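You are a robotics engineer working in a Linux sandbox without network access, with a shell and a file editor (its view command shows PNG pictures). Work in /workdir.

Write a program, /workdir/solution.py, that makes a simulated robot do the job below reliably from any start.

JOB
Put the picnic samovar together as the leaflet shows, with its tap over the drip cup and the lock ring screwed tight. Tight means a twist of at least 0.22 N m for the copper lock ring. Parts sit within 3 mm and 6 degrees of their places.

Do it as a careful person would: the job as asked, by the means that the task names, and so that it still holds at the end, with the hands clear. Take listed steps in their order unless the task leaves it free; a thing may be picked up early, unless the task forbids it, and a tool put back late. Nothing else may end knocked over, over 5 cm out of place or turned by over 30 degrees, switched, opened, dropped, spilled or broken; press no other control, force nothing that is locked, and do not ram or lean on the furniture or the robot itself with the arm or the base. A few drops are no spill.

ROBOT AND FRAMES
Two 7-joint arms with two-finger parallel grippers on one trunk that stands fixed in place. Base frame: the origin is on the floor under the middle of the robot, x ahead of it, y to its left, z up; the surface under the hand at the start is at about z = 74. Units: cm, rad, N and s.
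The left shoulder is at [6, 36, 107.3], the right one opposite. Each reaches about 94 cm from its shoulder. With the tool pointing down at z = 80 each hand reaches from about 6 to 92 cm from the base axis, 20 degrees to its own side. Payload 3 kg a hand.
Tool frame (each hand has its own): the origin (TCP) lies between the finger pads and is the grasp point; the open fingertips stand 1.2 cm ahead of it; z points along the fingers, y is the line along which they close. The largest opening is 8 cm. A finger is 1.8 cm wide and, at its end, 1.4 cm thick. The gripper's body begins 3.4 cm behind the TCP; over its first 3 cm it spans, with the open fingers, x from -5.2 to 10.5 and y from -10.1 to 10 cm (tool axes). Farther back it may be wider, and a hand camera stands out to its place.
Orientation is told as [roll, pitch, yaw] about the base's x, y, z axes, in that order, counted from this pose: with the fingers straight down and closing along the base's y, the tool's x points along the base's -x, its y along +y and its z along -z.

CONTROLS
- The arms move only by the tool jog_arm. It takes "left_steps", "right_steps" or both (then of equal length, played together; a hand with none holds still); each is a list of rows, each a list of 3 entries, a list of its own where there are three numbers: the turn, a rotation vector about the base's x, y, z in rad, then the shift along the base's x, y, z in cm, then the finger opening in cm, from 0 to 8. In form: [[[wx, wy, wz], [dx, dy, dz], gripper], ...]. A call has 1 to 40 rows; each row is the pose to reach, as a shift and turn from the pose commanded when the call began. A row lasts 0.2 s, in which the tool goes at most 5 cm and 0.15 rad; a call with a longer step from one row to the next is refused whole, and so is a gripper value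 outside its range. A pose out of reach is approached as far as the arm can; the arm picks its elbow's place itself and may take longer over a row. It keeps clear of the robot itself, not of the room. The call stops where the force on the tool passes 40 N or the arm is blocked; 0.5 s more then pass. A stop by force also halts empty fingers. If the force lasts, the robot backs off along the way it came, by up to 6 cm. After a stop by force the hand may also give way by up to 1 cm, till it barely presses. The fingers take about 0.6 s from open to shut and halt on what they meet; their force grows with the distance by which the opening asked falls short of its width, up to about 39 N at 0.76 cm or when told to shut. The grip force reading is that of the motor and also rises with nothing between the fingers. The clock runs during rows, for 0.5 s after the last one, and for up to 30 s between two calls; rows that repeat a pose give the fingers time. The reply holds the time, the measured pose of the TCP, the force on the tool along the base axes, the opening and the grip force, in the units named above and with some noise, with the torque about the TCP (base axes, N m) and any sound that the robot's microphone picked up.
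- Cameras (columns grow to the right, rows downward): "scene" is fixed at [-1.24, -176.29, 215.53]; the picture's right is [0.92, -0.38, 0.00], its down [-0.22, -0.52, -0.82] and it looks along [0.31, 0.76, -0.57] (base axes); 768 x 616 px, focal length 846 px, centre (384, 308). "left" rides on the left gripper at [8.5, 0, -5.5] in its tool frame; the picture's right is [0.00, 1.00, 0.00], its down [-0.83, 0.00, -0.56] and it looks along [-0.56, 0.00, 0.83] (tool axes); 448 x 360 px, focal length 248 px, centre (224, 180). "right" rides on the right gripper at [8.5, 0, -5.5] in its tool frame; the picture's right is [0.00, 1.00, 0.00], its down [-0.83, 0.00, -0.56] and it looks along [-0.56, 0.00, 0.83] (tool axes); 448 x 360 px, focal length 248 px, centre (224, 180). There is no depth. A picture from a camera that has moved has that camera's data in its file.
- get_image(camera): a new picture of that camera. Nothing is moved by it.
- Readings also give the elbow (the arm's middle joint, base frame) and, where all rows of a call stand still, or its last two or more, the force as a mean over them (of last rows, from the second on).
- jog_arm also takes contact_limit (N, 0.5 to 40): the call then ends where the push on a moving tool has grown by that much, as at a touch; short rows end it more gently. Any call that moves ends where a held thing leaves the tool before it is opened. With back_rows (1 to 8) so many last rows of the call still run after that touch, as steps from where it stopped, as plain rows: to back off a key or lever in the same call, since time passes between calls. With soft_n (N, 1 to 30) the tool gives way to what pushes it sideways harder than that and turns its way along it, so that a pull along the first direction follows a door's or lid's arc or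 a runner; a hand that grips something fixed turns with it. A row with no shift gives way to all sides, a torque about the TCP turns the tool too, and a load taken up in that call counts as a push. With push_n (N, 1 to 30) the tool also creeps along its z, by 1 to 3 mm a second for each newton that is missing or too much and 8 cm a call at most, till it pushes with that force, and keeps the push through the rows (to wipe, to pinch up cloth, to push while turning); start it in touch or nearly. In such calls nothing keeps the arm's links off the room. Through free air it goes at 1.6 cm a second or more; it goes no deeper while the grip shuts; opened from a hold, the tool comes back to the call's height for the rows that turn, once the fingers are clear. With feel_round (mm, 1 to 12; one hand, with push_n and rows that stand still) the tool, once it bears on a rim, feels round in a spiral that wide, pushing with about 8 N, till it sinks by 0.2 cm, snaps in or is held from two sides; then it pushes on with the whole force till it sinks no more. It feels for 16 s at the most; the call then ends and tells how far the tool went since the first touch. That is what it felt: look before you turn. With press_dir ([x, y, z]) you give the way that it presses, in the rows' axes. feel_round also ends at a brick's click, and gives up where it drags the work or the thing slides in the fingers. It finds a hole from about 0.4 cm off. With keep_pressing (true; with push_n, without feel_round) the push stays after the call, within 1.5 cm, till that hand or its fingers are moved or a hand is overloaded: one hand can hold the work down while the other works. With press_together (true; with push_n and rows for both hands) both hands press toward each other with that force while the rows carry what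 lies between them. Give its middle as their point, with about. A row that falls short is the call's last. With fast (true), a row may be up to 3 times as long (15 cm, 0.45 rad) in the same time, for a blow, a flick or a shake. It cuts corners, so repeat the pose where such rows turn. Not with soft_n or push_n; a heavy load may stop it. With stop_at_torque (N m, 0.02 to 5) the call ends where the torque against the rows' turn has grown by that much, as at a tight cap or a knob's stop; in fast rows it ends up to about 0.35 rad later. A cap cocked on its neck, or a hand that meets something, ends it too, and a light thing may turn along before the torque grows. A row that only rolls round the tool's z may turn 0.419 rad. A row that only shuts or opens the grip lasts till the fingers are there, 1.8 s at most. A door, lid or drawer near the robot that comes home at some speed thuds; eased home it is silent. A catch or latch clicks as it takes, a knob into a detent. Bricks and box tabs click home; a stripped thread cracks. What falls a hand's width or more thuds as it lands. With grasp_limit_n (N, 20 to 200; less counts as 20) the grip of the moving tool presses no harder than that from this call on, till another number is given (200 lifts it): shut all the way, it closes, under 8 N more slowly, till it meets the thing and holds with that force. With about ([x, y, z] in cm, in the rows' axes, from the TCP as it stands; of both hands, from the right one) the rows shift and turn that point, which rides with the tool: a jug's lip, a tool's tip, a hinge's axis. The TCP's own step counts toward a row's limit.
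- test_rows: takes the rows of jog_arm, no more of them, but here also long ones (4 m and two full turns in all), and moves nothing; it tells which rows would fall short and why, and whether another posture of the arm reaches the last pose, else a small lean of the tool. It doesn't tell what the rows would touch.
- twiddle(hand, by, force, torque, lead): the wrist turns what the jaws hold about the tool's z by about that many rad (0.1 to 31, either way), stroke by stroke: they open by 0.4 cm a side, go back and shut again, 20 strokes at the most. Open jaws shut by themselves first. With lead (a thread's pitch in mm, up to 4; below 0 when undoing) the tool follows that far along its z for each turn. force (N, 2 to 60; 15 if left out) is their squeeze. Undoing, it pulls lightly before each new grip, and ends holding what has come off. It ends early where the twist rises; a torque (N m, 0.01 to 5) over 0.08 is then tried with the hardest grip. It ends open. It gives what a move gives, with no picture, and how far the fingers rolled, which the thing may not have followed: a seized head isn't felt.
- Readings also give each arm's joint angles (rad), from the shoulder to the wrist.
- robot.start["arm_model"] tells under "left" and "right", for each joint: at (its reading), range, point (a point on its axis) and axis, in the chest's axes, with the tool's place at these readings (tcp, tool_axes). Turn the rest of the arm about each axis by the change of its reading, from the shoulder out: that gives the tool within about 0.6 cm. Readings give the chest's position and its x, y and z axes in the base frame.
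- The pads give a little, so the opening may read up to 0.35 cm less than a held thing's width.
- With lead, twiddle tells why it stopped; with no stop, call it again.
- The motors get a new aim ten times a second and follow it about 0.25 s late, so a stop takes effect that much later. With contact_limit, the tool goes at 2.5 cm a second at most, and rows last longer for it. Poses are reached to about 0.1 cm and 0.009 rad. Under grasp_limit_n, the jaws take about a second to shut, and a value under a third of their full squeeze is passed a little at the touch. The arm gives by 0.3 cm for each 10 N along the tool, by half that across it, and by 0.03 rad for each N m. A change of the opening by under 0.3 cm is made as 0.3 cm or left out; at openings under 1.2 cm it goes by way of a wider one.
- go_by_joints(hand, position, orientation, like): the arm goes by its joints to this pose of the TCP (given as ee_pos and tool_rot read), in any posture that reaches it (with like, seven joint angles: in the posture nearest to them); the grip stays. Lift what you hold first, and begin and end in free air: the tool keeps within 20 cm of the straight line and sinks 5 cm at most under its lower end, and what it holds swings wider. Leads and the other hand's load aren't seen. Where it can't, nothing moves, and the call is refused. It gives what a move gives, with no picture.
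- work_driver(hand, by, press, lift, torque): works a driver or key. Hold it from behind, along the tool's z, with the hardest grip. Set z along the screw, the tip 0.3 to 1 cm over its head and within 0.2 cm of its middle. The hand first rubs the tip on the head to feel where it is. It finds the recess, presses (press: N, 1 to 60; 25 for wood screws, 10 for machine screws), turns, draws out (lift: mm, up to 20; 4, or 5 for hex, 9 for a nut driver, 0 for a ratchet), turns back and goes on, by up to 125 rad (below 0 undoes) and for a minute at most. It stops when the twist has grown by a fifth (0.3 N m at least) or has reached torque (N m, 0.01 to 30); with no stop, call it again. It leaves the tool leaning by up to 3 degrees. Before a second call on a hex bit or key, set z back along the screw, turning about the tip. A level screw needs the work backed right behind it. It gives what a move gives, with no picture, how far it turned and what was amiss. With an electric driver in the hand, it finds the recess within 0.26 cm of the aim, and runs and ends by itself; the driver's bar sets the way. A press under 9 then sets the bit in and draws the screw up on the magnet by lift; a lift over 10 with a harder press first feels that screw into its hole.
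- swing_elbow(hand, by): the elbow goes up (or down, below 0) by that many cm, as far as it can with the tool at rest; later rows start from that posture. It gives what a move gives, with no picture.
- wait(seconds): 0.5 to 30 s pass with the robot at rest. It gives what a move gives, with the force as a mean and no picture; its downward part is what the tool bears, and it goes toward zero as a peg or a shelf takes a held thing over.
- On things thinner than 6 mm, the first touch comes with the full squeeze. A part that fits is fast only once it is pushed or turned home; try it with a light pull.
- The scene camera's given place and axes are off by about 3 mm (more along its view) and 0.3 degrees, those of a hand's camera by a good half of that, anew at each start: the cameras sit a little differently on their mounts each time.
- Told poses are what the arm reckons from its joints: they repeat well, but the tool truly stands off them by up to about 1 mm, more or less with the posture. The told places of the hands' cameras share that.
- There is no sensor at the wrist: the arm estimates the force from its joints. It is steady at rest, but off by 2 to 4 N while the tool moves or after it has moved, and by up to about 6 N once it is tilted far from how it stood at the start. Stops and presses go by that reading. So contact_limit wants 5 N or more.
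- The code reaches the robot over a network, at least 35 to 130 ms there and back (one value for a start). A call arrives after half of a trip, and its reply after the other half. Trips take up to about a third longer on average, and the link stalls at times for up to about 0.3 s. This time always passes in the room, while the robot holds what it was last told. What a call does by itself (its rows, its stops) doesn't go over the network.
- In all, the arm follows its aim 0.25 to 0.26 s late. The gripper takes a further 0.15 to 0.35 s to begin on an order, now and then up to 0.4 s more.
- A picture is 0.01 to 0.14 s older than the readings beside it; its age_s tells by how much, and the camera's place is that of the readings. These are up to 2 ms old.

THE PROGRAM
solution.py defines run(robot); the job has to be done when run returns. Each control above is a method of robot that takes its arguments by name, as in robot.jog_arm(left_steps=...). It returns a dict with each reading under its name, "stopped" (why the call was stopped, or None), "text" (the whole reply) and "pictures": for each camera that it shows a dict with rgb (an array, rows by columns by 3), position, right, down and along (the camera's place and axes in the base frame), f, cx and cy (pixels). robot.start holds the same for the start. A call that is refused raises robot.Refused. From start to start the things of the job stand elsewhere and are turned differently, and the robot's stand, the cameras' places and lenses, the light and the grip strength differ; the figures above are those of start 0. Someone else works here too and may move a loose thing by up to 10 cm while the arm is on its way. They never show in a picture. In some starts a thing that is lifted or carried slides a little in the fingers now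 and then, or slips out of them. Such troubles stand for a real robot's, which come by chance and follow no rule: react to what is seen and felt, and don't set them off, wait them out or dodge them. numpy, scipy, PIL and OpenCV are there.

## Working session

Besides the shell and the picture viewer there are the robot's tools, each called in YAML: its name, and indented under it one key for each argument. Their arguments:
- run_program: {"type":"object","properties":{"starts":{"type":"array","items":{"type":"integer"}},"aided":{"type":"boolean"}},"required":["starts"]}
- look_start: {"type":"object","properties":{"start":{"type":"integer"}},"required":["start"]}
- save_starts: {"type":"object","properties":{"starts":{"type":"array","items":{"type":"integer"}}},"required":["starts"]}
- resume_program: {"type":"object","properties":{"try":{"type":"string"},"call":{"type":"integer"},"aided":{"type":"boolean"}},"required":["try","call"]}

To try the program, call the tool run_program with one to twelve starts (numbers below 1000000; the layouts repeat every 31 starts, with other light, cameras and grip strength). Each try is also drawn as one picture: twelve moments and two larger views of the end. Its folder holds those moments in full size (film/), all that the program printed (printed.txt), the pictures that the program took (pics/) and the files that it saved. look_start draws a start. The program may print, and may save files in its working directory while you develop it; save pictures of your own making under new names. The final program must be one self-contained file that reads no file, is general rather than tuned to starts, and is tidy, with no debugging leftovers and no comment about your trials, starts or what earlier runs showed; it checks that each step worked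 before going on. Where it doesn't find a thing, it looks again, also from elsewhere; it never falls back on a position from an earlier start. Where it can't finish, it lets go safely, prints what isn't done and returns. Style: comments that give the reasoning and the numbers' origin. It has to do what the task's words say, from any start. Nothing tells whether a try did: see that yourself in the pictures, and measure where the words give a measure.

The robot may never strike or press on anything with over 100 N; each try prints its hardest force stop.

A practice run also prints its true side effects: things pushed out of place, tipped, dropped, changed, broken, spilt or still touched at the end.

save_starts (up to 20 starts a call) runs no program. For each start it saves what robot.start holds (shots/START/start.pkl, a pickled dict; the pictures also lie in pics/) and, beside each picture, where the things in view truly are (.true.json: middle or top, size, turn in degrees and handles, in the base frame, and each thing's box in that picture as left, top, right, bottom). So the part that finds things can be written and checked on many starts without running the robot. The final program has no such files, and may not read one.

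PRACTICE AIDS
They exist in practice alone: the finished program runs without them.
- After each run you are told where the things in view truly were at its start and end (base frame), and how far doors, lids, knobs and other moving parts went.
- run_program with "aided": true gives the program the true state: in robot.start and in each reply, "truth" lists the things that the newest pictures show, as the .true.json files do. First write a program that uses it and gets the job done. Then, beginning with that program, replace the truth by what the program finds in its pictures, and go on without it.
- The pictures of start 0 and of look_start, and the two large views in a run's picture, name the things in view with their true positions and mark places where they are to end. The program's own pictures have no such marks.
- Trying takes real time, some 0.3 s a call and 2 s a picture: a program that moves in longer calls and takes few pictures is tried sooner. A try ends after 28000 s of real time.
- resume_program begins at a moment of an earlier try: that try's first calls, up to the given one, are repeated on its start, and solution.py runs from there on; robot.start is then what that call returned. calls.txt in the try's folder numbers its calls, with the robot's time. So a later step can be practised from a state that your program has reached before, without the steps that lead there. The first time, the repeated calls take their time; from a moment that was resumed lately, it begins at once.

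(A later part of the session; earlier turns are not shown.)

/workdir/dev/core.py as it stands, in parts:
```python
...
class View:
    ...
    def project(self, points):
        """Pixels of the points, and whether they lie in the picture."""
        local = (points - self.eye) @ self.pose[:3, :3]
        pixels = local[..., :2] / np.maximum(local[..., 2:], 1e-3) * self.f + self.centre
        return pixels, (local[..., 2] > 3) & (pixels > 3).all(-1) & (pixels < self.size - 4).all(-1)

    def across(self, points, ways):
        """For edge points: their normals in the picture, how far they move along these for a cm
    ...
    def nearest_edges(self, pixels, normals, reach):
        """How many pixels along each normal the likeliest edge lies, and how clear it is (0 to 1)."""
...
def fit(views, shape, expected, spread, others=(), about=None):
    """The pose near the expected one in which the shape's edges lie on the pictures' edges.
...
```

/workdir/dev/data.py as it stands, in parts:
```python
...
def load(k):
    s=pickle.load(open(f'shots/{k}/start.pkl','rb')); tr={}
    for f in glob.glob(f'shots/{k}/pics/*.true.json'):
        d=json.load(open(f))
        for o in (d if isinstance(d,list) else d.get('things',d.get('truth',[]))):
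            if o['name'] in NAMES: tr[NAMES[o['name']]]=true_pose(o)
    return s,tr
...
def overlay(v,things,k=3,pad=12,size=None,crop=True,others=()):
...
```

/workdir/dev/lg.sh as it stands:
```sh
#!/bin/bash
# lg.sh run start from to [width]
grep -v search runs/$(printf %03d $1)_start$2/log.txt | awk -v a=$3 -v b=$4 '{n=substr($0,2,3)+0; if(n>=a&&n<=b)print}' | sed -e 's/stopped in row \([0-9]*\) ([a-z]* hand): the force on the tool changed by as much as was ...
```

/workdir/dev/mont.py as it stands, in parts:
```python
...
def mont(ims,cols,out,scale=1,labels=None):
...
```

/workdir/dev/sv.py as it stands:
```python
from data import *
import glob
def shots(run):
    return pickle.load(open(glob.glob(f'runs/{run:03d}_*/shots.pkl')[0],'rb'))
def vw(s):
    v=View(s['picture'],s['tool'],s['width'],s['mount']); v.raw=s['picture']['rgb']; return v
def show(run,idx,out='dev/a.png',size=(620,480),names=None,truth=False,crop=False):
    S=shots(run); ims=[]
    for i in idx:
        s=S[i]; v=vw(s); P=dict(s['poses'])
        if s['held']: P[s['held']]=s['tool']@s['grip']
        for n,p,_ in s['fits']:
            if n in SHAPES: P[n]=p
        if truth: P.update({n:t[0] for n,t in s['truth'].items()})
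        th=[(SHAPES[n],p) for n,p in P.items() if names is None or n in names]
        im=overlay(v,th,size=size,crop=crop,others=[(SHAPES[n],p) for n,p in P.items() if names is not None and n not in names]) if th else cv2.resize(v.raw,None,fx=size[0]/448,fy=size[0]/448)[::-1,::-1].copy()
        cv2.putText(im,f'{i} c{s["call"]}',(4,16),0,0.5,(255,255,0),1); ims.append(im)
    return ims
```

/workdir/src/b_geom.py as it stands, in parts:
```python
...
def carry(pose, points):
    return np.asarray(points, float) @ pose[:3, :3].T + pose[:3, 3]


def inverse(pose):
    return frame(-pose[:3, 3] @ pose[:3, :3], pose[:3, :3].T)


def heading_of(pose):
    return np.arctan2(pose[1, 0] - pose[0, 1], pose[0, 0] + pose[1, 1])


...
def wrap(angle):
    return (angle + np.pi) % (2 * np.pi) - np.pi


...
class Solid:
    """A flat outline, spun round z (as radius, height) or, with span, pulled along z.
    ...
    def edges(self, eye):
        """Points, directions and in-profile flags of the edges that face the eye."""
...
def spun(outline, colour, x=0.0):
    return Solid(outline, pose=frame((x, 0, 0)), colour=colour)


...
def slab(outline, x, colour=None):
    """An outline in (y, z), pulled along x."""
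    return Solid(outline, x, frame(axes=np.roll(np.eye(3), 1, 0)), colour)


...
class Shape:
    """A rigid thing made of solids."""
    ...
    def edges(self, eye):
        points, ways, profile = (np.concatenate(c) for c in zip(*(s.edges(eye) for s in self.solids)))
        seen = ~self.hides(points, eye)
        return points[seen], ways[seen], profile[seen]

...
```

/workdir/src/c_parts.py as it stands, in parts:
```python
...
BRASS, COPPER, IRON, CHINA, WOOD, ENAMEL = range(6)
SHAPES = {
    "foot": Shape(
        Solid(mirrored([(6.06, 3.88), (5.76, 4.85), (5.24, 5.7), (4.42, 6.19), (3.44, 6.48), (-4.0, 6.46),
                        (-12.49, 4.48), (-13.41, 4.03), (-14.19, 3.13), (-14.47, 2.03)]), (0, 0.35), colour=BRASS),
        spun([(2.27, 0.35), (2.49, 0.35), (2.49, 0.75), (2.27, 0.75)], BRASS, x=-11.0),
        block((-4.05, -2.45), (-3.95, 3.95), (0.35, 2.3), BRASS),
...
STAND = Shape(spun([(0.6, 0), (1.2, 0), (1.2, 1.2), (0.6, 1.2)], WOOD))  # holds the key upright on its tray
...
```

```bash
cd /workdir && grep -n "MISFIT\|MISHAP\|PLAN\|SITE" runs/015_start4/log.txt | cut -c1-120; grep -n "MISFIT\|MISHAP\|SITE" runs/015_start3/log.txt | cut -c1-120; python3 - <<'E'
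import sys; sys.path.append('dev')
from sv import *
import glob
for k in (3,4):
  S=pickle.load(open(f'runs/015_start{k}/shots.pkl','rb')); last=None
  for i,s in enumerate(S):
    t=s['truth']
    if 'key' in t and 'tank' in t:
        h=(round(np.degrees(heading_of(t['key'][0]))),round(np.degrees(heading_of(t['tank'][0]))),t['key'][1])
        if h!=last: print(k,i,s['call'],h,t['key'][0][:3,3]); last=h
E
```

```text
58:[ 12    13] SITE [73.98 -1.35 74.  ] h-7.3 t0.0
59:[ 12    13] PLAN foot cost 0.3 right grasp [ 1.04  0.   -0.  ] spin 0.00
87:[ 32    74] PLAN cup cost 1.5 left grasp [ 0.79 -0.    0.  ] spin -1.31
125:[ 54   107] MISFIT cup 0.12 0.1
126:[ 54   107] PLAN drawer cost 9.7 right grasp [ 1.54 -0.2  -0.  ] spin 0.00
165:[ 77   144] MISFIT drawer 0.21 0.8
166:[ 77   144] PLAN grate cost 3.3 left grasp [ 0.26 -0.1  -0.  ] spin -0.52
205:[100   176] MISFIT grate 0.16 0.6
206:[100   176] PLAN tank cost 0.6 left grasp [-0.3  0.  -0. ] spin 0.00
244:[122   206] MISFIT tank 0.12 0.9
245:[122   206] PLAN key cost 2.9 left grasp [-0.05 -0.3   0.  ] spin 0.00
282:[143   233] MISFIT key 0.33 2.8
283:[143   233] PLAN lid cost 3.2 right grasp [-0.26  0.    0.  ] spin 0.79
321:[165   268] MISFIT lid 0.12 0.9
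322:[165   268] PLAN ring cost 2.5 left grasp [-0.  0. -0.] spin -0.52
343:[179   290] MISHAP in put the ring slipped out of the fingers
369:[191   306] PLAN ring cost 2.4 left grasp [ 0. -0. -0.] spin -0.52
405:[211   339] MISFIT ring 0.04 0.2
434:[232   450] PLAN crown cost 0.3 right grasp [-0. -0. -0.] spin 0.52
472:[254   487] MISFIT crown 0.07 0.5
473:[254   487] PLAN pot cost 0.8 right grasp [ 0.49 -0.1  -0.  ] spin 0.00
509:[274   513] MISFIT pot 0.20 0.5
510:[274   513] PLAN cover cost 1.0 right grasp [ 0.  -0.1 -0. ] spin 0.52
546:[294   541] MISFIT cover 0.06 0.8
60:[ 11    10] SITE [76.4   1.03 74.  ] h-11.1 t0.0
127:[ 53    98] MISFIT cup 0.02 0.3
169:[ 78   136] MISFIT drawer 0.14 0.3
209:[101   167] MISFIT grate 0.10 0.3
249:[124   195] MISFIT tank 0.09 1.9
286:[144   220] MISFIT key 0.05 0.6
326:[167   255] MISFIT lid 0.07 0.5
366:[190   287] MISFIT ring 0.04 0.4
433:[233   430] MISFIT crown 0.08 0.4
470:[253   456] MISFIT pot 0.07 0.5
507:[273   484] MISFIT cover 0.07 0.5
3 0 3 (2, 2, 0) [63.8 18.7 74.6]
3 28 115 (2, -11, 0) [63.8 18.7 74.6]
3 30 124 (2, -13, 0) [63.8 18.7 74.6]
3 34 137 (-13, -13, 1) [68.2  2.6 87.2]
3 35 139 (-13, -13, 0) [68.2  2.6 84.7]
3 48 190 (-12, -12, 0) [68.2  2.6 81.8]
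3 50 202 (-12, -11, 0) [68.2  2.4 81.8]
3 51 216 (-15, -12, 0) [68.2  2.3 81.8]
4 0 3 (-2, -2, 0) [63.1 20.5 74.6]
4 28 113 (-2, -6, 0) [63.1 20.5 74.6]
4 29 115 (-2, -7, 0) [63.1 20.5 74.6]
4 34 135 (-8, -7, 6) [65.4 -0.4 87.1]
4 35 137 (-8, -7, 8) [65.2 -0.3 84.6]
4 36 143 (-22, -4, 0) [65.6 -0.7 81.8]
4 56 223 (-24, -8, 0) [65.6 -0.2 81.8]
4 57 237 (-20, -8, 0) [65.6 -0.3 81.8]
```

```bash
cd /workdir && dev/lg.sh 15 4 122 144 200; echo; dev/lg.sh 15 4 170 195 | grep -v "fit [^r]"; python3 - <<'E'
import sys; sys.path.append('dev')
from sv import *
import sv
sv.shots=lambda r: pickle.load(open('runs/015_start4/shots.pkl','rb'))
mont(show(15,[33,34,35,36],names=['key'],crop=True,size=(400,400)),4,'dev/a.png')
E
```

```text
[122 206] look 30 left
[122 206] fit foot [30] s0.1 sup 0.76 sh 0.50 n484 [73.97 -1.38 73.96] h-6.9 t0.0 d[ 0.04 0.04 -0.04] ERR [ 0.12 -0.07 -0.04] h0.1 tt0
[122 206] fit tank [30] s0.15 sup 0.64 sh 1.00 n904 [73.86 -1.34 79.15] h-7.6 t0.7 d[-0.1 0.04 -0.05] ERR [-0.09 0.01 -0.05] h-0.6 tt0
[122 206] MISFIT tank 0.12 0.9
[122 206] PLAN key cost 2.9 left grasp [-0.05 -0.3 0. ] spin 0.00
[122 206] PICK key left 
[122 206] PARK right
[123 208] jog_ l 6 [63.12, 20.48, 94.79] [-0.007, -0.3, -0.045] F [-2.0, -0.3, 1.1] w 4.47 0.1 
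[124 210] jog_ l 6 [63.14, 20.52, 86.18] [0.005, -0.293, -0.047] F [0.2, -1.0, 0.7] w 4.47 0.1 
[125 210] look 31 left
[125 210] fit key [31] s0.35 sup 0.77 sh 0.89 n84 [63.14 20.54 74.64] h-2.2 t0.0 d[0.02 0.05 0.04] ERR [0.04 0.04 0.04] h-0.2 tt0
[126 212] jog_ l 10 {cl8} [63.15, 20.47, 82.03] [0.002, -0.304, -0.037] F [-0.5, -0.3, 0.4] w 4.47 0.1 
[127 212] look 32 left
[127 212] fit key [32] s0.1 sup 0.74 sh 0.86 n73 [63.15 20.54 74.6 ] h-1.7 t0.0 d[ 0.01 0.01 -0. ] ERR [ 0.05 0.04 -0. ] h0.3 tt0
[128 215] jog_ l 8 {cl8} [63.16, 20.63, 78.99] [-0.003, -0.297, -0.026] F [-1.8, 0.1, 0.6] w 4.47 0.1 
[129 215] look 33 left
[129 215] fit key [33] s0.1 sup 0.81 sh 0.86 n75 [63.14 20.56 74.63] h-1.9 t0.0 d[-0.01 0.01 0.03] ERR [0.04 0.06 0.03] h0.1 tt0
[130 216] jog_ l 3 [63.16, 20.64, 79.01] [-0.004, -0.296, -0.028] F [-1.7, 0.0, 1.0] w 2.45 40.5 
[131 218] jog_ l 3 [63.17, 20.55, 81.0] [-0.003, -0.296, -0.026] F [-0.8, -0.5, -3.5] w 2.44 40.5 
[131 218] PUT left 
[132 218] jog_ l 1 [63.15, 20.59, 82.78] [-0.004, -0.297, -0.028] F [-0.6, -0.2, -2.6] w 2.44 40.0 
[133 221] jog_ l 10 [65.45, -0.21, 96.08] [-0.004, -0.299, -0.129] F [-0.7, 1.0, -0.9] w 2.44 40.5 
[134 222] jog_ l 4 [65.48, -0.27, 91.75] [-0.002, -0.299, -0.127] F [-2.0, 0.1, -0.1] w 2.44 39.7 
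[135 222] look 34 left
[135 222] fit key* [34] s0.06 sup 0.45 sh 0.99 n86 [65.48 -0.26 87.27] h-7.5 t0.3 d[ 0. 0. -0.07] ERR [0.08 0.14 0.17] h0.5 tt6
[135 222] fit key* [34] s0.35 sup 0.55 sh 0.99 n86 [65.75 -0.31 87.12] h-7.1 t0.5 d[ 0.27 -0.05 -0.22] ERR [0.35 0.09 0.02] h0.9 tt6
[135 222] fit tank [34] s0.2 sup 0.56 sh 0.73 n581 [73.99 -1.32 79.17] h-7.3 t0.0 d[ 0.13 0.02 -0.03] ERR [ 0.04 0.03 -0.03] h-0.3 tt0
[136 224] jog_ l 4 [65.28, -0.17, 89.28] [0.0, -0.285, -0.129] F [-0.4, 0.0, 0.4] w 2.43 40.1 
[137 224] look 35 left
[137 224] fit key* [35] s0.06 sup 0.59 sh 0.99 n86 [65.45 -0.18 84.6 ] h-7.1 t0.5 d[-0.03 0.01 -0.05] ERR [0.25 0.12 0. ] h0.9 tt8
[137 224] fit key* [35] s0.35 sup 0.48 sh 0.99 n86 [65.48 -0.23 84.69] h-5.9 t2.8 d[-0. -0.04 0.04] ERR [0.28 0.07 0.09] h2.1 tt8
[137 224] fit tank [34, 35] s0.08 sup 0.57 sh 0.74 n1137 [73.99 -1.32 79.19] h-7.3 t0.0 d[-0. 0. -0.01] ERR [ 0.04 0.03 -0.01] h-0.3 tt0
[138 225] jog_ l 2 [65.34, -0.29, 88.84] [0.005, -0.292, -0.139] F [-1.1, -0.4, 0.3] w 2.43 39.7 
[139 228] jog_ l 14 {cl6} [65.37, -0.15, 86.73] [-0.002, -0.295, -0.129] F [-0.4, 0.7, 1.6] w 2.43 39.8 TOUCH 11; the commanded pose now lies on the row's line, as far along as t 
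[140 230] jog_ l 5 {cl10} [65.21, -0.22, 86.51] [0.002, -0.295, -0.131] F [-2.3, 1.0, 1.0] w 2.43 40.3 TOUCH 4; the commanded pose now lies on the row's line, as far along as th 
[140 230] LET_GO left 
[141 231] jog_ l 3 [65.36, -0.21, 86.42] [0.002, -0.293, -0.14] F [-1.1, -0.3, 0.1] w 4.53 0.0 
[142 233] jog_ l 6 [65.33, -0.19, 92.65] [0.002, -0.293, -0.14] F [-0.6, 0.3, -1.6] w 4.53 0.0 
[143 233] look 36 left
[143 233] fit tank [36] s0.1 sup 0.50 sh 0.58 n501 [74.12 -1.26 79.21] h-6.7 t0.0 d[0.13 0.06 0.01] ERR [0.05 0.04 0.01] h-2.7 tt0
[143 233] fit key [36] s0.15 sup 0.50 sh 0.84 n80 [65.66 -0.6 81.79] h-9.4 t0.1 d[-0.01 -0.33 -0.01] ERR [ 0.06 0.1 -0.01] h12.6 tt0
[143 233] MISFIT key 0.33 2.8
[143 233] PLAN lid cost 3.2 right grasp [-0.26 0. 0. ] spin 0.79
[143 233] PICK lid right 
[143 233] PARK left
[144 237] jog_ l 12 [46.01, 39.97, 104.99] [0.0, -0.002, 0.005] F [0.1, -1.1, -0.6] w 4.53 0.1 

[170 281] jog_ l 10 [63.08, 35.95, 82.01] [-0.004, -0.002, -0.002] F [-2.1, 0.1, 0.9] w 7.53 0.1 
[171 281] look 43 left
[171 281] fit ring [43] s0.35 sup 0.82 sh 1.00 n179 [63. 36.07 74.58] h-0.0 t0.0 d[ 0.04 0.04 -0.02] ERR [-0. 0.07 -0.02] h0.0 tt0
[172 283] jog_ l 10 {cl8} [62.97, 36.08, 77.76] [-0.004, 0.0, 0.007] F [-1.3, 0.2, 0.1] w 7.53 0.0 
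[173 283] look 44 left
[173 283] fit ring [44] s0.1 sup 0.75 sh 1.00 n177 [63. 36.06 74.6 ] h0.0 t0.0 d[-0. -0.01 0. ] ERR [-0. 0.06 0. ] h0.0 tt0
[174 285] jog_ l 5 {cl8} [62.99, 36.05, 75.97] [0.003, 0.004, -0.002] F [0.4, 0.6, 1.1] w 7.53 0.0 
[175 285] look 45 left
[175 285] fit ring [45] s0.1 sup 0.71 sh 1.00 n175 [62.98 36.06 74.62] h-0.0 t0.0 d[-0.01 -0. 0.02] ERR [-0.02 0.06 0.02] h0.0 tt0
[176 287] jog_ l 3 [62.99, 36.05, 75.97] [0.003, 0.004, -0.002] F [-0.2, 0.5, 1.2] w 5.54 40.0 
[177 288] jog_ l 3 [62.96, 36.08, 77.96] [0.003, 0.004, -0.002] F [0.3, -0.1, -2.5] w 5.54 39.9 
[177 288] PUT left 
[178 289] jog_ l 1 [62.99, 36.04, 79.22] [0.003, 0.004, -0.002] F [0.0, -0.6, -1.5] w 5.59 0.2 
[179 290] jog_ l 17 [63.21, 35.41, 79.02] [0.004, 0.003, -0.014] F [-1.5, 1.6, 0.4] w 0.09 0.0 stopped in row 1 (left hand): the held thing left the tool; the commanded p
[179 290] MISHAP in put the ring slipped out of the fingers
[179 290] SURVEY ring
[180 292] jog_ r 5 [60.0, -32.09, 104.05] [0.002, 0.002, 0.0] F [0.6, 0.3, -0.6] w 7.98 0.1 
[181 294] jog_ r 2 [60.03, -31.96, 103.95] [0.0, 0.002, 0.0] F [0.3, -0.8, 0.2] w 7.98 0.0 
[182 294] look 46 right
[183 296] jog_ l 8 [63.22, 35.39, 102.14] [0.002, 0.004, -0.017] F [-0.2, -0.3, -1.5] w 0.0 27.8 
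[184 298] jog_ l 2 [60.0, 30.02, 103.96] [0.002, 0.0, 0.005] F [-1.0, 0.6, -0.6] w 8.0 0.0 
[185 299] jog_ l 2 [59.99, 30.0, 104.07] [0.002, 0.0, -0.003] F [-1.0, -0.9, -1.6] w 8.0 0.1 
[186 299] look 47 left
[186 299] PARK right
[187 301] jog_ r 5 [46.05, -39.88, 105.02] [0.0, -0.003, 0.0] F [0.6, 0.2, 0.2] w 7.98 0.0 
[188 303] jog_ r 2 [45.93, -40.06, 105.02] [0.0, -0.003, 0.0] F [0.8, 0.7, -0.6] w 7.98 0.1 
[189 305] jog_ l 8 [59.97, 1.0, 103.96] [0.004, 0.0, -0.002] F [0.5, 0.6, -1.6] w 8.0 0.0 
[190 306] jog_ l 2 [60.02, 0.92, 103.97] [-0.007, -0.003, 0.007] F [-0.6, -0.5, -0.1] w 8.0 0.1 
[191 306] look 48 left
[191 306] fit ring [46, 47, 48] s0.2 sup 0.90 sh 1.00 n182 [62.99 35.99 74.49] h0.0 t0.0 d[ 0.01 0. -0.04] ERR [-0.01 -0.01 -0.11] h0.0 tt0
[191 306] PLAN ring cost 2.4 left grasp [ 0. -0. -0.] spin -0.52
[191 306] PICK ring left 
[191 306] PARK right
[192 314] jog_ l 10 [62.97, 36.02, 93.4] [-0.007, 0.002, -0.007] F [0.0, -0.2, 0.5] w 7.5 0.1 
[193 316] jog_ l 7 [63.04, 35.98, 82.0] [0.007, 0.0, 0.002] F [-0.2, 0.1, 0.0] w 7.5 0.0 
[194 316] look 49 left
[194 316] fit ring [49] s0.35 sup 0.82 sh 1.00 n179 [62.98 36.03 74.58] h0.0 t0.0 d[-0.01 0.05 -0.02] ERR [-0.02 0.03 -0.02] h0.0 tt0
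[195 318] jog_ l 10 {cl8} [62.99, 36.08, 77.85] [0.0, -0.003, 0.002] F [-1.0, -0.4, 0.1] w 7.5 0.1 
```

View /workdir/dev/a.png

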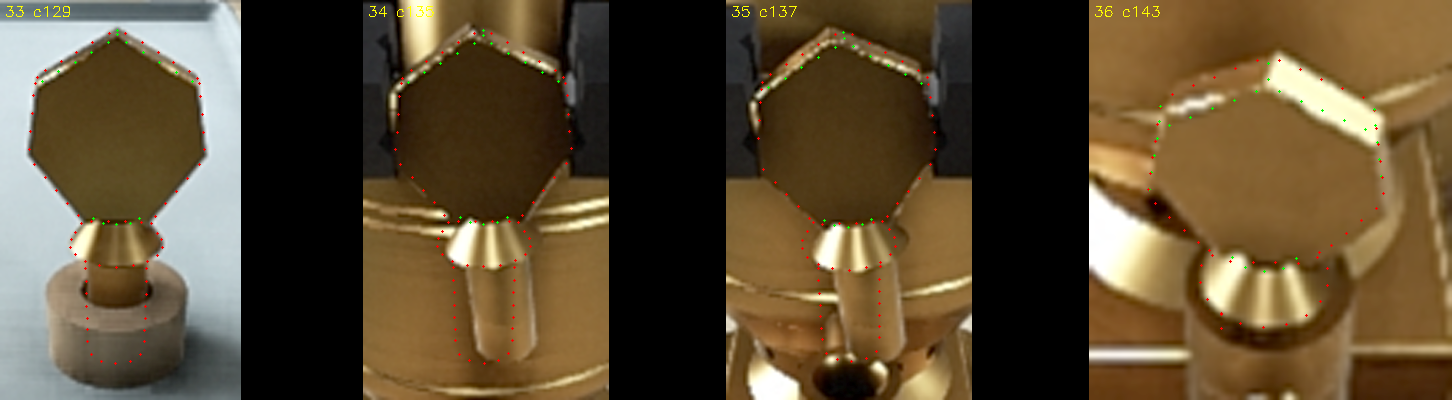

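```bash
cd /workdir && awk '{n=substr($0,2,3)+0; if(n<=11)print}' runs/015_start2/log.txt | grep -E "search|fit" | cut -c1-150; python3 - <<'E'
import sys; sys.path.append('dev')
from sv import *
S=pickle.load(open('runs/015_start2/shots.pkl','rb'))
mont([S[i]['picture']['rgb'][::-1,::-1] for i in range(3)],3,'dev/a.png',1.2)
E
```

```text
[ 11    11]     search ? 0 0.62 [ 75.26 -34.07  73.92] h4.4 t0.0
[ 11    11]     fit tray [0, 1, 2] s0.4 sup 0.55 sh 1.00 n1804 [ 75.2  -33.62  74.07] h4.5 t0.0 d[-0.05  0.45  0.15] 
[ 11    11]     search ? 1 0.51 [74.88 27.11 73.73] h-172.0 t0.0
[ 11    11]     fit tray [0, 1, 2] s0.4 sup 0.46 sh 1.00 n1949 [74.79 27.51 73.88] h-171.8 t0.0 d[-0.09  0.4   0.14] 
[ 11    11]     search ? 2 0.66 [ 75.29 -33.57  74.13] h-175.3 t0.0
[ 11    11]     search foot 0 0.53 [76.46  0.21 73.86] h-1.0 t0.0
[ 11    11]     search foot 1 0.65 [76.63 -0.12 73.93] h-1.9 t0.0
[ 11    11]     search foot 2 0.78 [76.57  0.03 73.86] h-1.2 t0.0
[ 11    11]     search tank 1 0.56 [80.76 32.33 74.49] h8.2 t0.0
[ 11    11]     search tank 2 0.55 [80.72 32.38 74.44] h8.1 t0.0
[ 11    11]     search lid 0 0.74 [ 84.7  -39.07  74.54] h-0.0 t0.0
[ 11    11]     search lid 1 0.33 [77.61 -2.52 74.  ] h0.0 t0.0
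[ 11    11]     search lid 2 0.34 [78.56 -0.95 74.02] h0.0 t0.0
[ 11    11]     search pot 0 0.49 [ 78.28 -27.51  74.53] h3.9 t0.0
[ 11    11]     search pot 2 0.52 [ 78.38 -27.55  74.6 ] h14.6 t0.0
[ 11    11]     fit foot [0, 1, 2] s0.2 sup 0.61 sh 1.00 n2826 [76.49  0.03 74.01] h-1.2 t0.0 d[-0.09  0.    0.15] ERR [ 0.01 -0.09  0.01] h-0.2 tt0
[ 11    11]     fit lid [0, 1, 2] s0.2 sup 0.65 sh 1.00 n588 [ 84.7  -39.07  74.62] h-0.0 t0.0 d[-0.   -0.01  0.08] ERR [-0.1  -0.07  0.02] h-0.0 tt0
[ 11    11]     fit tank [0, 1, 2] s0.2 sup 0.56 sh 1.00 n1428 [80.71 32.33 74.5 ] h8.1 t0.0 d[-0.05  0.    0.01] ERR [ 0.07 -0.07 -0.1 ] h0.1 tt0
[ 11    11]     fit pot [0, 1, 2] s0.2 sup 0.41 sh 1.00 n870 [ 78.35 -27.55  74.57] h15.4 t0.0 d[-0.03  0.   -0.03] ERR [-0.07 -0.05 -0.03] h11.4 tt0
[ 11    11]     search cup 0 0.45 [ 75.78 -42.19  74.65] h0.0 t0.0
[ 11    11]     search cup 1 0.69 [65.07 24.53 74.63] h-0.0 t0.0
[ 11    11]     search cup 2 0.84 [65.09 24.5  74.59] h0.0 t0.0
[ 11    11]     search drawer 0 0.62 [ 65.58 -31.72  74.61] h4.4 t0.0
[ 11    11]     search drawer 2 0.57 [ 65.68 -31.94  74.65] h4.4 t0.0
[ 11    11]     search grate 1 0.64 [75.41 18.97 74.64] h-0.0 t0.0
[ 11    11]     search grate 2 0.58 [75.45 18.92 74.55] h0.0 t0.0
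[ 11    11]     search ? 1 0.58 [66.61 17.66 74.57] h-170.5 t0.0
[ 11    11]     search ? 2 0.70 [66.56 17.65 74.6 ] h-175.9 t0.0
[ 11    11]     search ring 0 0.49 [ 75.95 -42.13  74.63] h0.0 t0.0
[ 11    11]     search ring 1 0.89 [63.63 32.92 74.55] h-0.0 t0.0
[ 11    11]     search ring 2 0.30 [65.99 25.9  74.64] h-0.0 t0.0
[ 11    11]     search crown 0 0.61 [ 74.89 -41.79  74.59] h0.0 t0.0
[ 11    11]     search crown 1 0.40 [64.9  24.71 74.64] h0.0 t0.0
[ 11    11]     search crown 2 0.65 [64.89 24.12 74.59] h0.0 t0.0
[ 11    11]     search cover 0 0.80 [ 66.31 -41.93  74.6 ] h-0.0 t0.0
[ 11    11]     search cover 1 0.37 [74.75 19.31 74.61] h-0.0 t0.0
[ 11    11]     search cover 2 0.33 [74.74 18.35 74.61] h0.0 t0.0
[ 11    11]     fit ring [0, 1, 2] s0.2 sup 0.87 sh 1.00 n242 [63.62 32.92 74.57] h-0.0 t0.0 d[-0.    0.    0.02] ERR [ 0.02 -0.08 -0.03] h-0.0 tt0
[ 11    11]     fit cup [0, 1, 2] s0.2 sup 0.76 sh 1.00 n503 [65.09 24.52 74.57] h0.0 t0.0 d[ 0.    0.01 -0.02] ERR [-0.01 -0.08 -0.03] h-0.0 tt0
[ 11    11]     fit cover [0, 1, 2] s0.2 sup 0.79 sh 1.00 n122 [ 66.3  -41.91  74.61] h-0.0 t0.0 d[-0.    0.01  0.01] ERR [-0.2  -0.01  0.01] h-0.0 tt
[ 11    11]     fit key [0, 1, 2] s0.2 sup 0.65 sh 1.00 n267 [66.59 17.66 74.58] h-173.3 t0.0 d[ 0.03  0.02 -0.02] ERR [-0.01 -0.04 -0.02] h178.7 tt0
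[ 11    11]     fit crown [0, 1, 2] s0.2 sup 0.56 sh 0.86 n534 [64.95 24.28 74.41] h-0.0 t0.0 d[ 0.07  0.15 -0.18] ERR [-10.05  66.08  -0.19] h-0.0 tt
[ 11    11]     fit grate [0, 1, 2] s0.2 sup 0.62 sh 1.00 n307 [75.47 18.93 74.54] h0.0 t0.0 d[ 0.07 -0.04 -0.09] ERR [-0.03 -0.07 -0.06] h-0.0 tt0
[ 11    11]     fit drawer [0, 1, 2] s0.2 sup 0.52 sh 1.00 n733 [ 65.56 -31.74  74.7 ] h4.0 t0.0 d[-0.01 -0.02  0.09] ERR [-0.17  0.03  0.1 ] h0.0 tt0
```

View /workdir/dev/a.png

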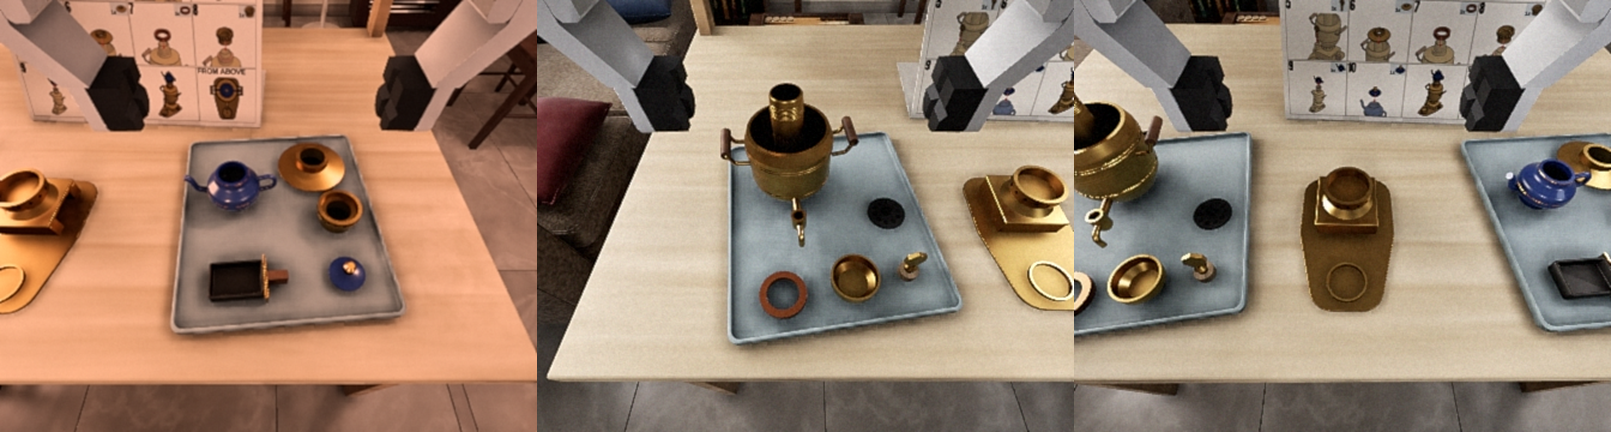

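```bash
cd /workdir && python3 - <<'E'
import sys; sys.path.append('dev')
from sv import *
import sv
def mk(R,zc,t=0.24):
    a=np.arange(7)*2*np.pi/7
    return Shape(spun([(0, 0), (0.5, 0), (0.5, 2.0), (0.74, 2.05), (0.41, 2.65), (0, 2.65)], BRASS), slab(np.c_[R*np.sin(a),zc+R*np.cos(a)],(-t,t),BRASS))
data=[]
for r in ('014_start0','015_start3','015_start4'):
    for s in pickle.load(open(f'runs/{r}/shots.pkl','rb')):
        if 'key' in s['truth'] and not s['held'] and 'key' in s['poses'] and np.linalg.norm(s['truth']['key'][0][:3,3]-s['tool'][:3,3])<13 and any(f[0]=='key' for f in s['fits']): data.append((vw(s),s))
print(len(data))
def score(sh):
    out=[]
    for v,s in data:
        p=s['truth']['key'][0]; oth=[(SHAPES[n],q) for n,q in s['poses'].items() if n!='key']+[(STAND,q) for q in s['stands']]
        f=fit([v],sh,p,[.08,.08,.08,1e-4,1e-4,.02],oth); out.append((f.support,f.pose[2,3]-p[2,3],np.degrees(wrap(heading_of(f.pose)-heading_of(p)))))
    out=np.array(out); return out.mean(0),out.std(0)
print('old',score(SHAPES['key']))
for R in (1.28,1.3,1.33):
  for zc in (3.8,3.85,3.9):
    for t in (0.2,0.24): print(R,zc,t,score(mk(R,zc,t)))
E
```

```text
11
old (array([0.77, 0.01, 0.09]), array([0.05, 0.02, 0.14]))
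1.28 3.8 0.2 (array([0.59, 0.06, 0.08]), array([0.06, 0.04, 0.17]))
1.28 3.8 0.24 (array([0.64, 0.06, 0.13]), array([0.04, 0.03, 0.18]))
1.28 3.85 0.2 (array([ 0.61,  0.03, -0.05]), array([0.04, 0.03, 0.11]))
1.28 3.85 0.24 (array([0.65, 0.03, 0.06]), array([0.03, 0.03, 0.13]))
1.28 3.9 0.2 (array([ 0.59,  0.01, -0.09]), array([0.04, 0.03, 0.11]))
1.28 3.9 0.24 (array([ 0.64, -0.01, -0.05]), array([0.04, 0.03, 0.08]))
1.3 3.8 0.2 (array([ 0.68,  0.06, -0.03]), array([0.04, 0.03, 0.17]))
1.3 3.8 0.24 (array([0.7 , 0.05, 0.04]), array([0.05, 0.03, 0.17]))
1.3 3.85 0.2 (array([ 0.69,  0.03, -0.05]), array([0.05, 0.03, 0.16]))
1.3 3.85 0.24 (array([0.7 , 0.01, 0.  ]), array([0.04, 0.03, 0.15]))
1.3 3.9 0.2 (array([ 0.68, -0.  , -0.03]), array([0.03, 0.03, 0.13]))
1.3 3.9 0.24 (array([ 0.7 , -0.02,  0.01]), array([0.04, 0.03, 0.13]))
1.33 3.8 0.2 (array([ 0.73,  0.03, -0.03]), array([0.03, 0.03, 0.15]))
1.33 3.8 0.24 (array([ 0.72,  0.02, -0.02]), array([0.04, 0.03, 0.11]))
1.33 3.85 0.2 (array([ 0.7 ,  0.  , -0.01]), array([0.04, 0.03, 0.14]))
1.33 3.85 0.24 (array([ 0.73, -0.02,  0.01]), array([0.04, 0.03, 0.12]))
1.33 3.9 0.2 (array([ 0.71, -0.03,  0.01]), array([0.05, 0.03, 0.13]))
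1.33 3.9 0.24 (array([ 0.72, -0.05, -0.01]), array([0.05, 0.03, 0.14]))
```

```bash
cd /workdir && cat > dev/tkey.py <<'E'
from sv import *
from scipy.optimize import minimize
def mk(q):
    a,b,c,d,e,f,g,t=q
    return Shape(spun([(0, 0), (0.5, 0), (0.5, 2.0), (0.74, 2.07), (0.41, 2.61), (0, 2.61)], BRASS), slab([(a,b),(c,d),(e,f),(0,g),(-e,f),(-c,d),(-a,b)],(-t,t),BRASS))
data=[]
for r in ('014_start0','015_start3','015_start4'):
    for s in pickle.load(open(f'runs/{r}/shots.pkl','rb')):
        if 'key' in s['truth'] and not s['held'] and 'key' in s['poses'] and np.linalg.norm(s['truth']['key'][0][:3,3]-s['tool'][:3,3])<13 and any(f[0]=='key' for f in s['fits']):
            v=vw(s); oth=[(SHAPES[n],q) for n,q in s['poses'].items() if n!='key']+[(STAND,q) for q in s['stands']]
            data.append((v,fit([v],SHAPES['key'],s['truth']['key'][0],[.08,.08,.08,1e-4,1e-4,.02],oth).pose,oth))
Solid.SPACING=0.08
def cost(q):
    sh=mk(q); c=[]
    for v,p,oth in data:
        pts,ways,_=sh.solids[1].edges(carry(inverse(p),v.eye)); at=carry(p,pts); n,sl,L=v.across(at,ways@p[:3,:3].T)
        o,cl=v.nearest_edges(v.project(at)[0],n,2); c.append((L*cl*np.exp(-o**2/1.0)).sum()/L.sum())
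    return -np.mean(c)
q=np.array([.51,2.57,1.26,3.58,1.11,4.57,5.18,.24]); print(cost(q))
for st in (0.06,0.04,0.02,0.02,0.01):
    for i in range(8):
        q=min([q+np.eye(8)[i]*st*k for k in (-2,-1,0,1,2)],key=cost)
    print(q,cost(q),np.degrees(np.arctan((q[2]-q[4])/(q[5]-q[3]))))
Solid.SPACING=0.12
mont([overlay(v,[(mk(q),p)],size=(380,480)) for v,p,o in data[:8:2]],4,'dev/a.png')
E
python3 dev/tkey.py
```

```text
-0.6959025951410731
[0.51 2.57 1.26 3.58 1.11 4.57 5.18 0.24] -0.6959025951410731 8.615648184164105
[0.51 2.53 1.26 3.62 1.11 4.57 5.18 0.24] -0.701390134227376 8.972626614896388
[0.51 2.53 1.28 3.62 1.09 4.57 5.18 0.24] -0.7117965145253773 11.309932474020208
[0.51 2.53 1.28 3.62 1.09 4.57 5.18 0.24] -0.7117965145253773 11.309932474020208
[0.5  2.53 1.28 3.61 1.1  4.57 5.18 0.24] -0.7177890714391162 10.619655276155132
```

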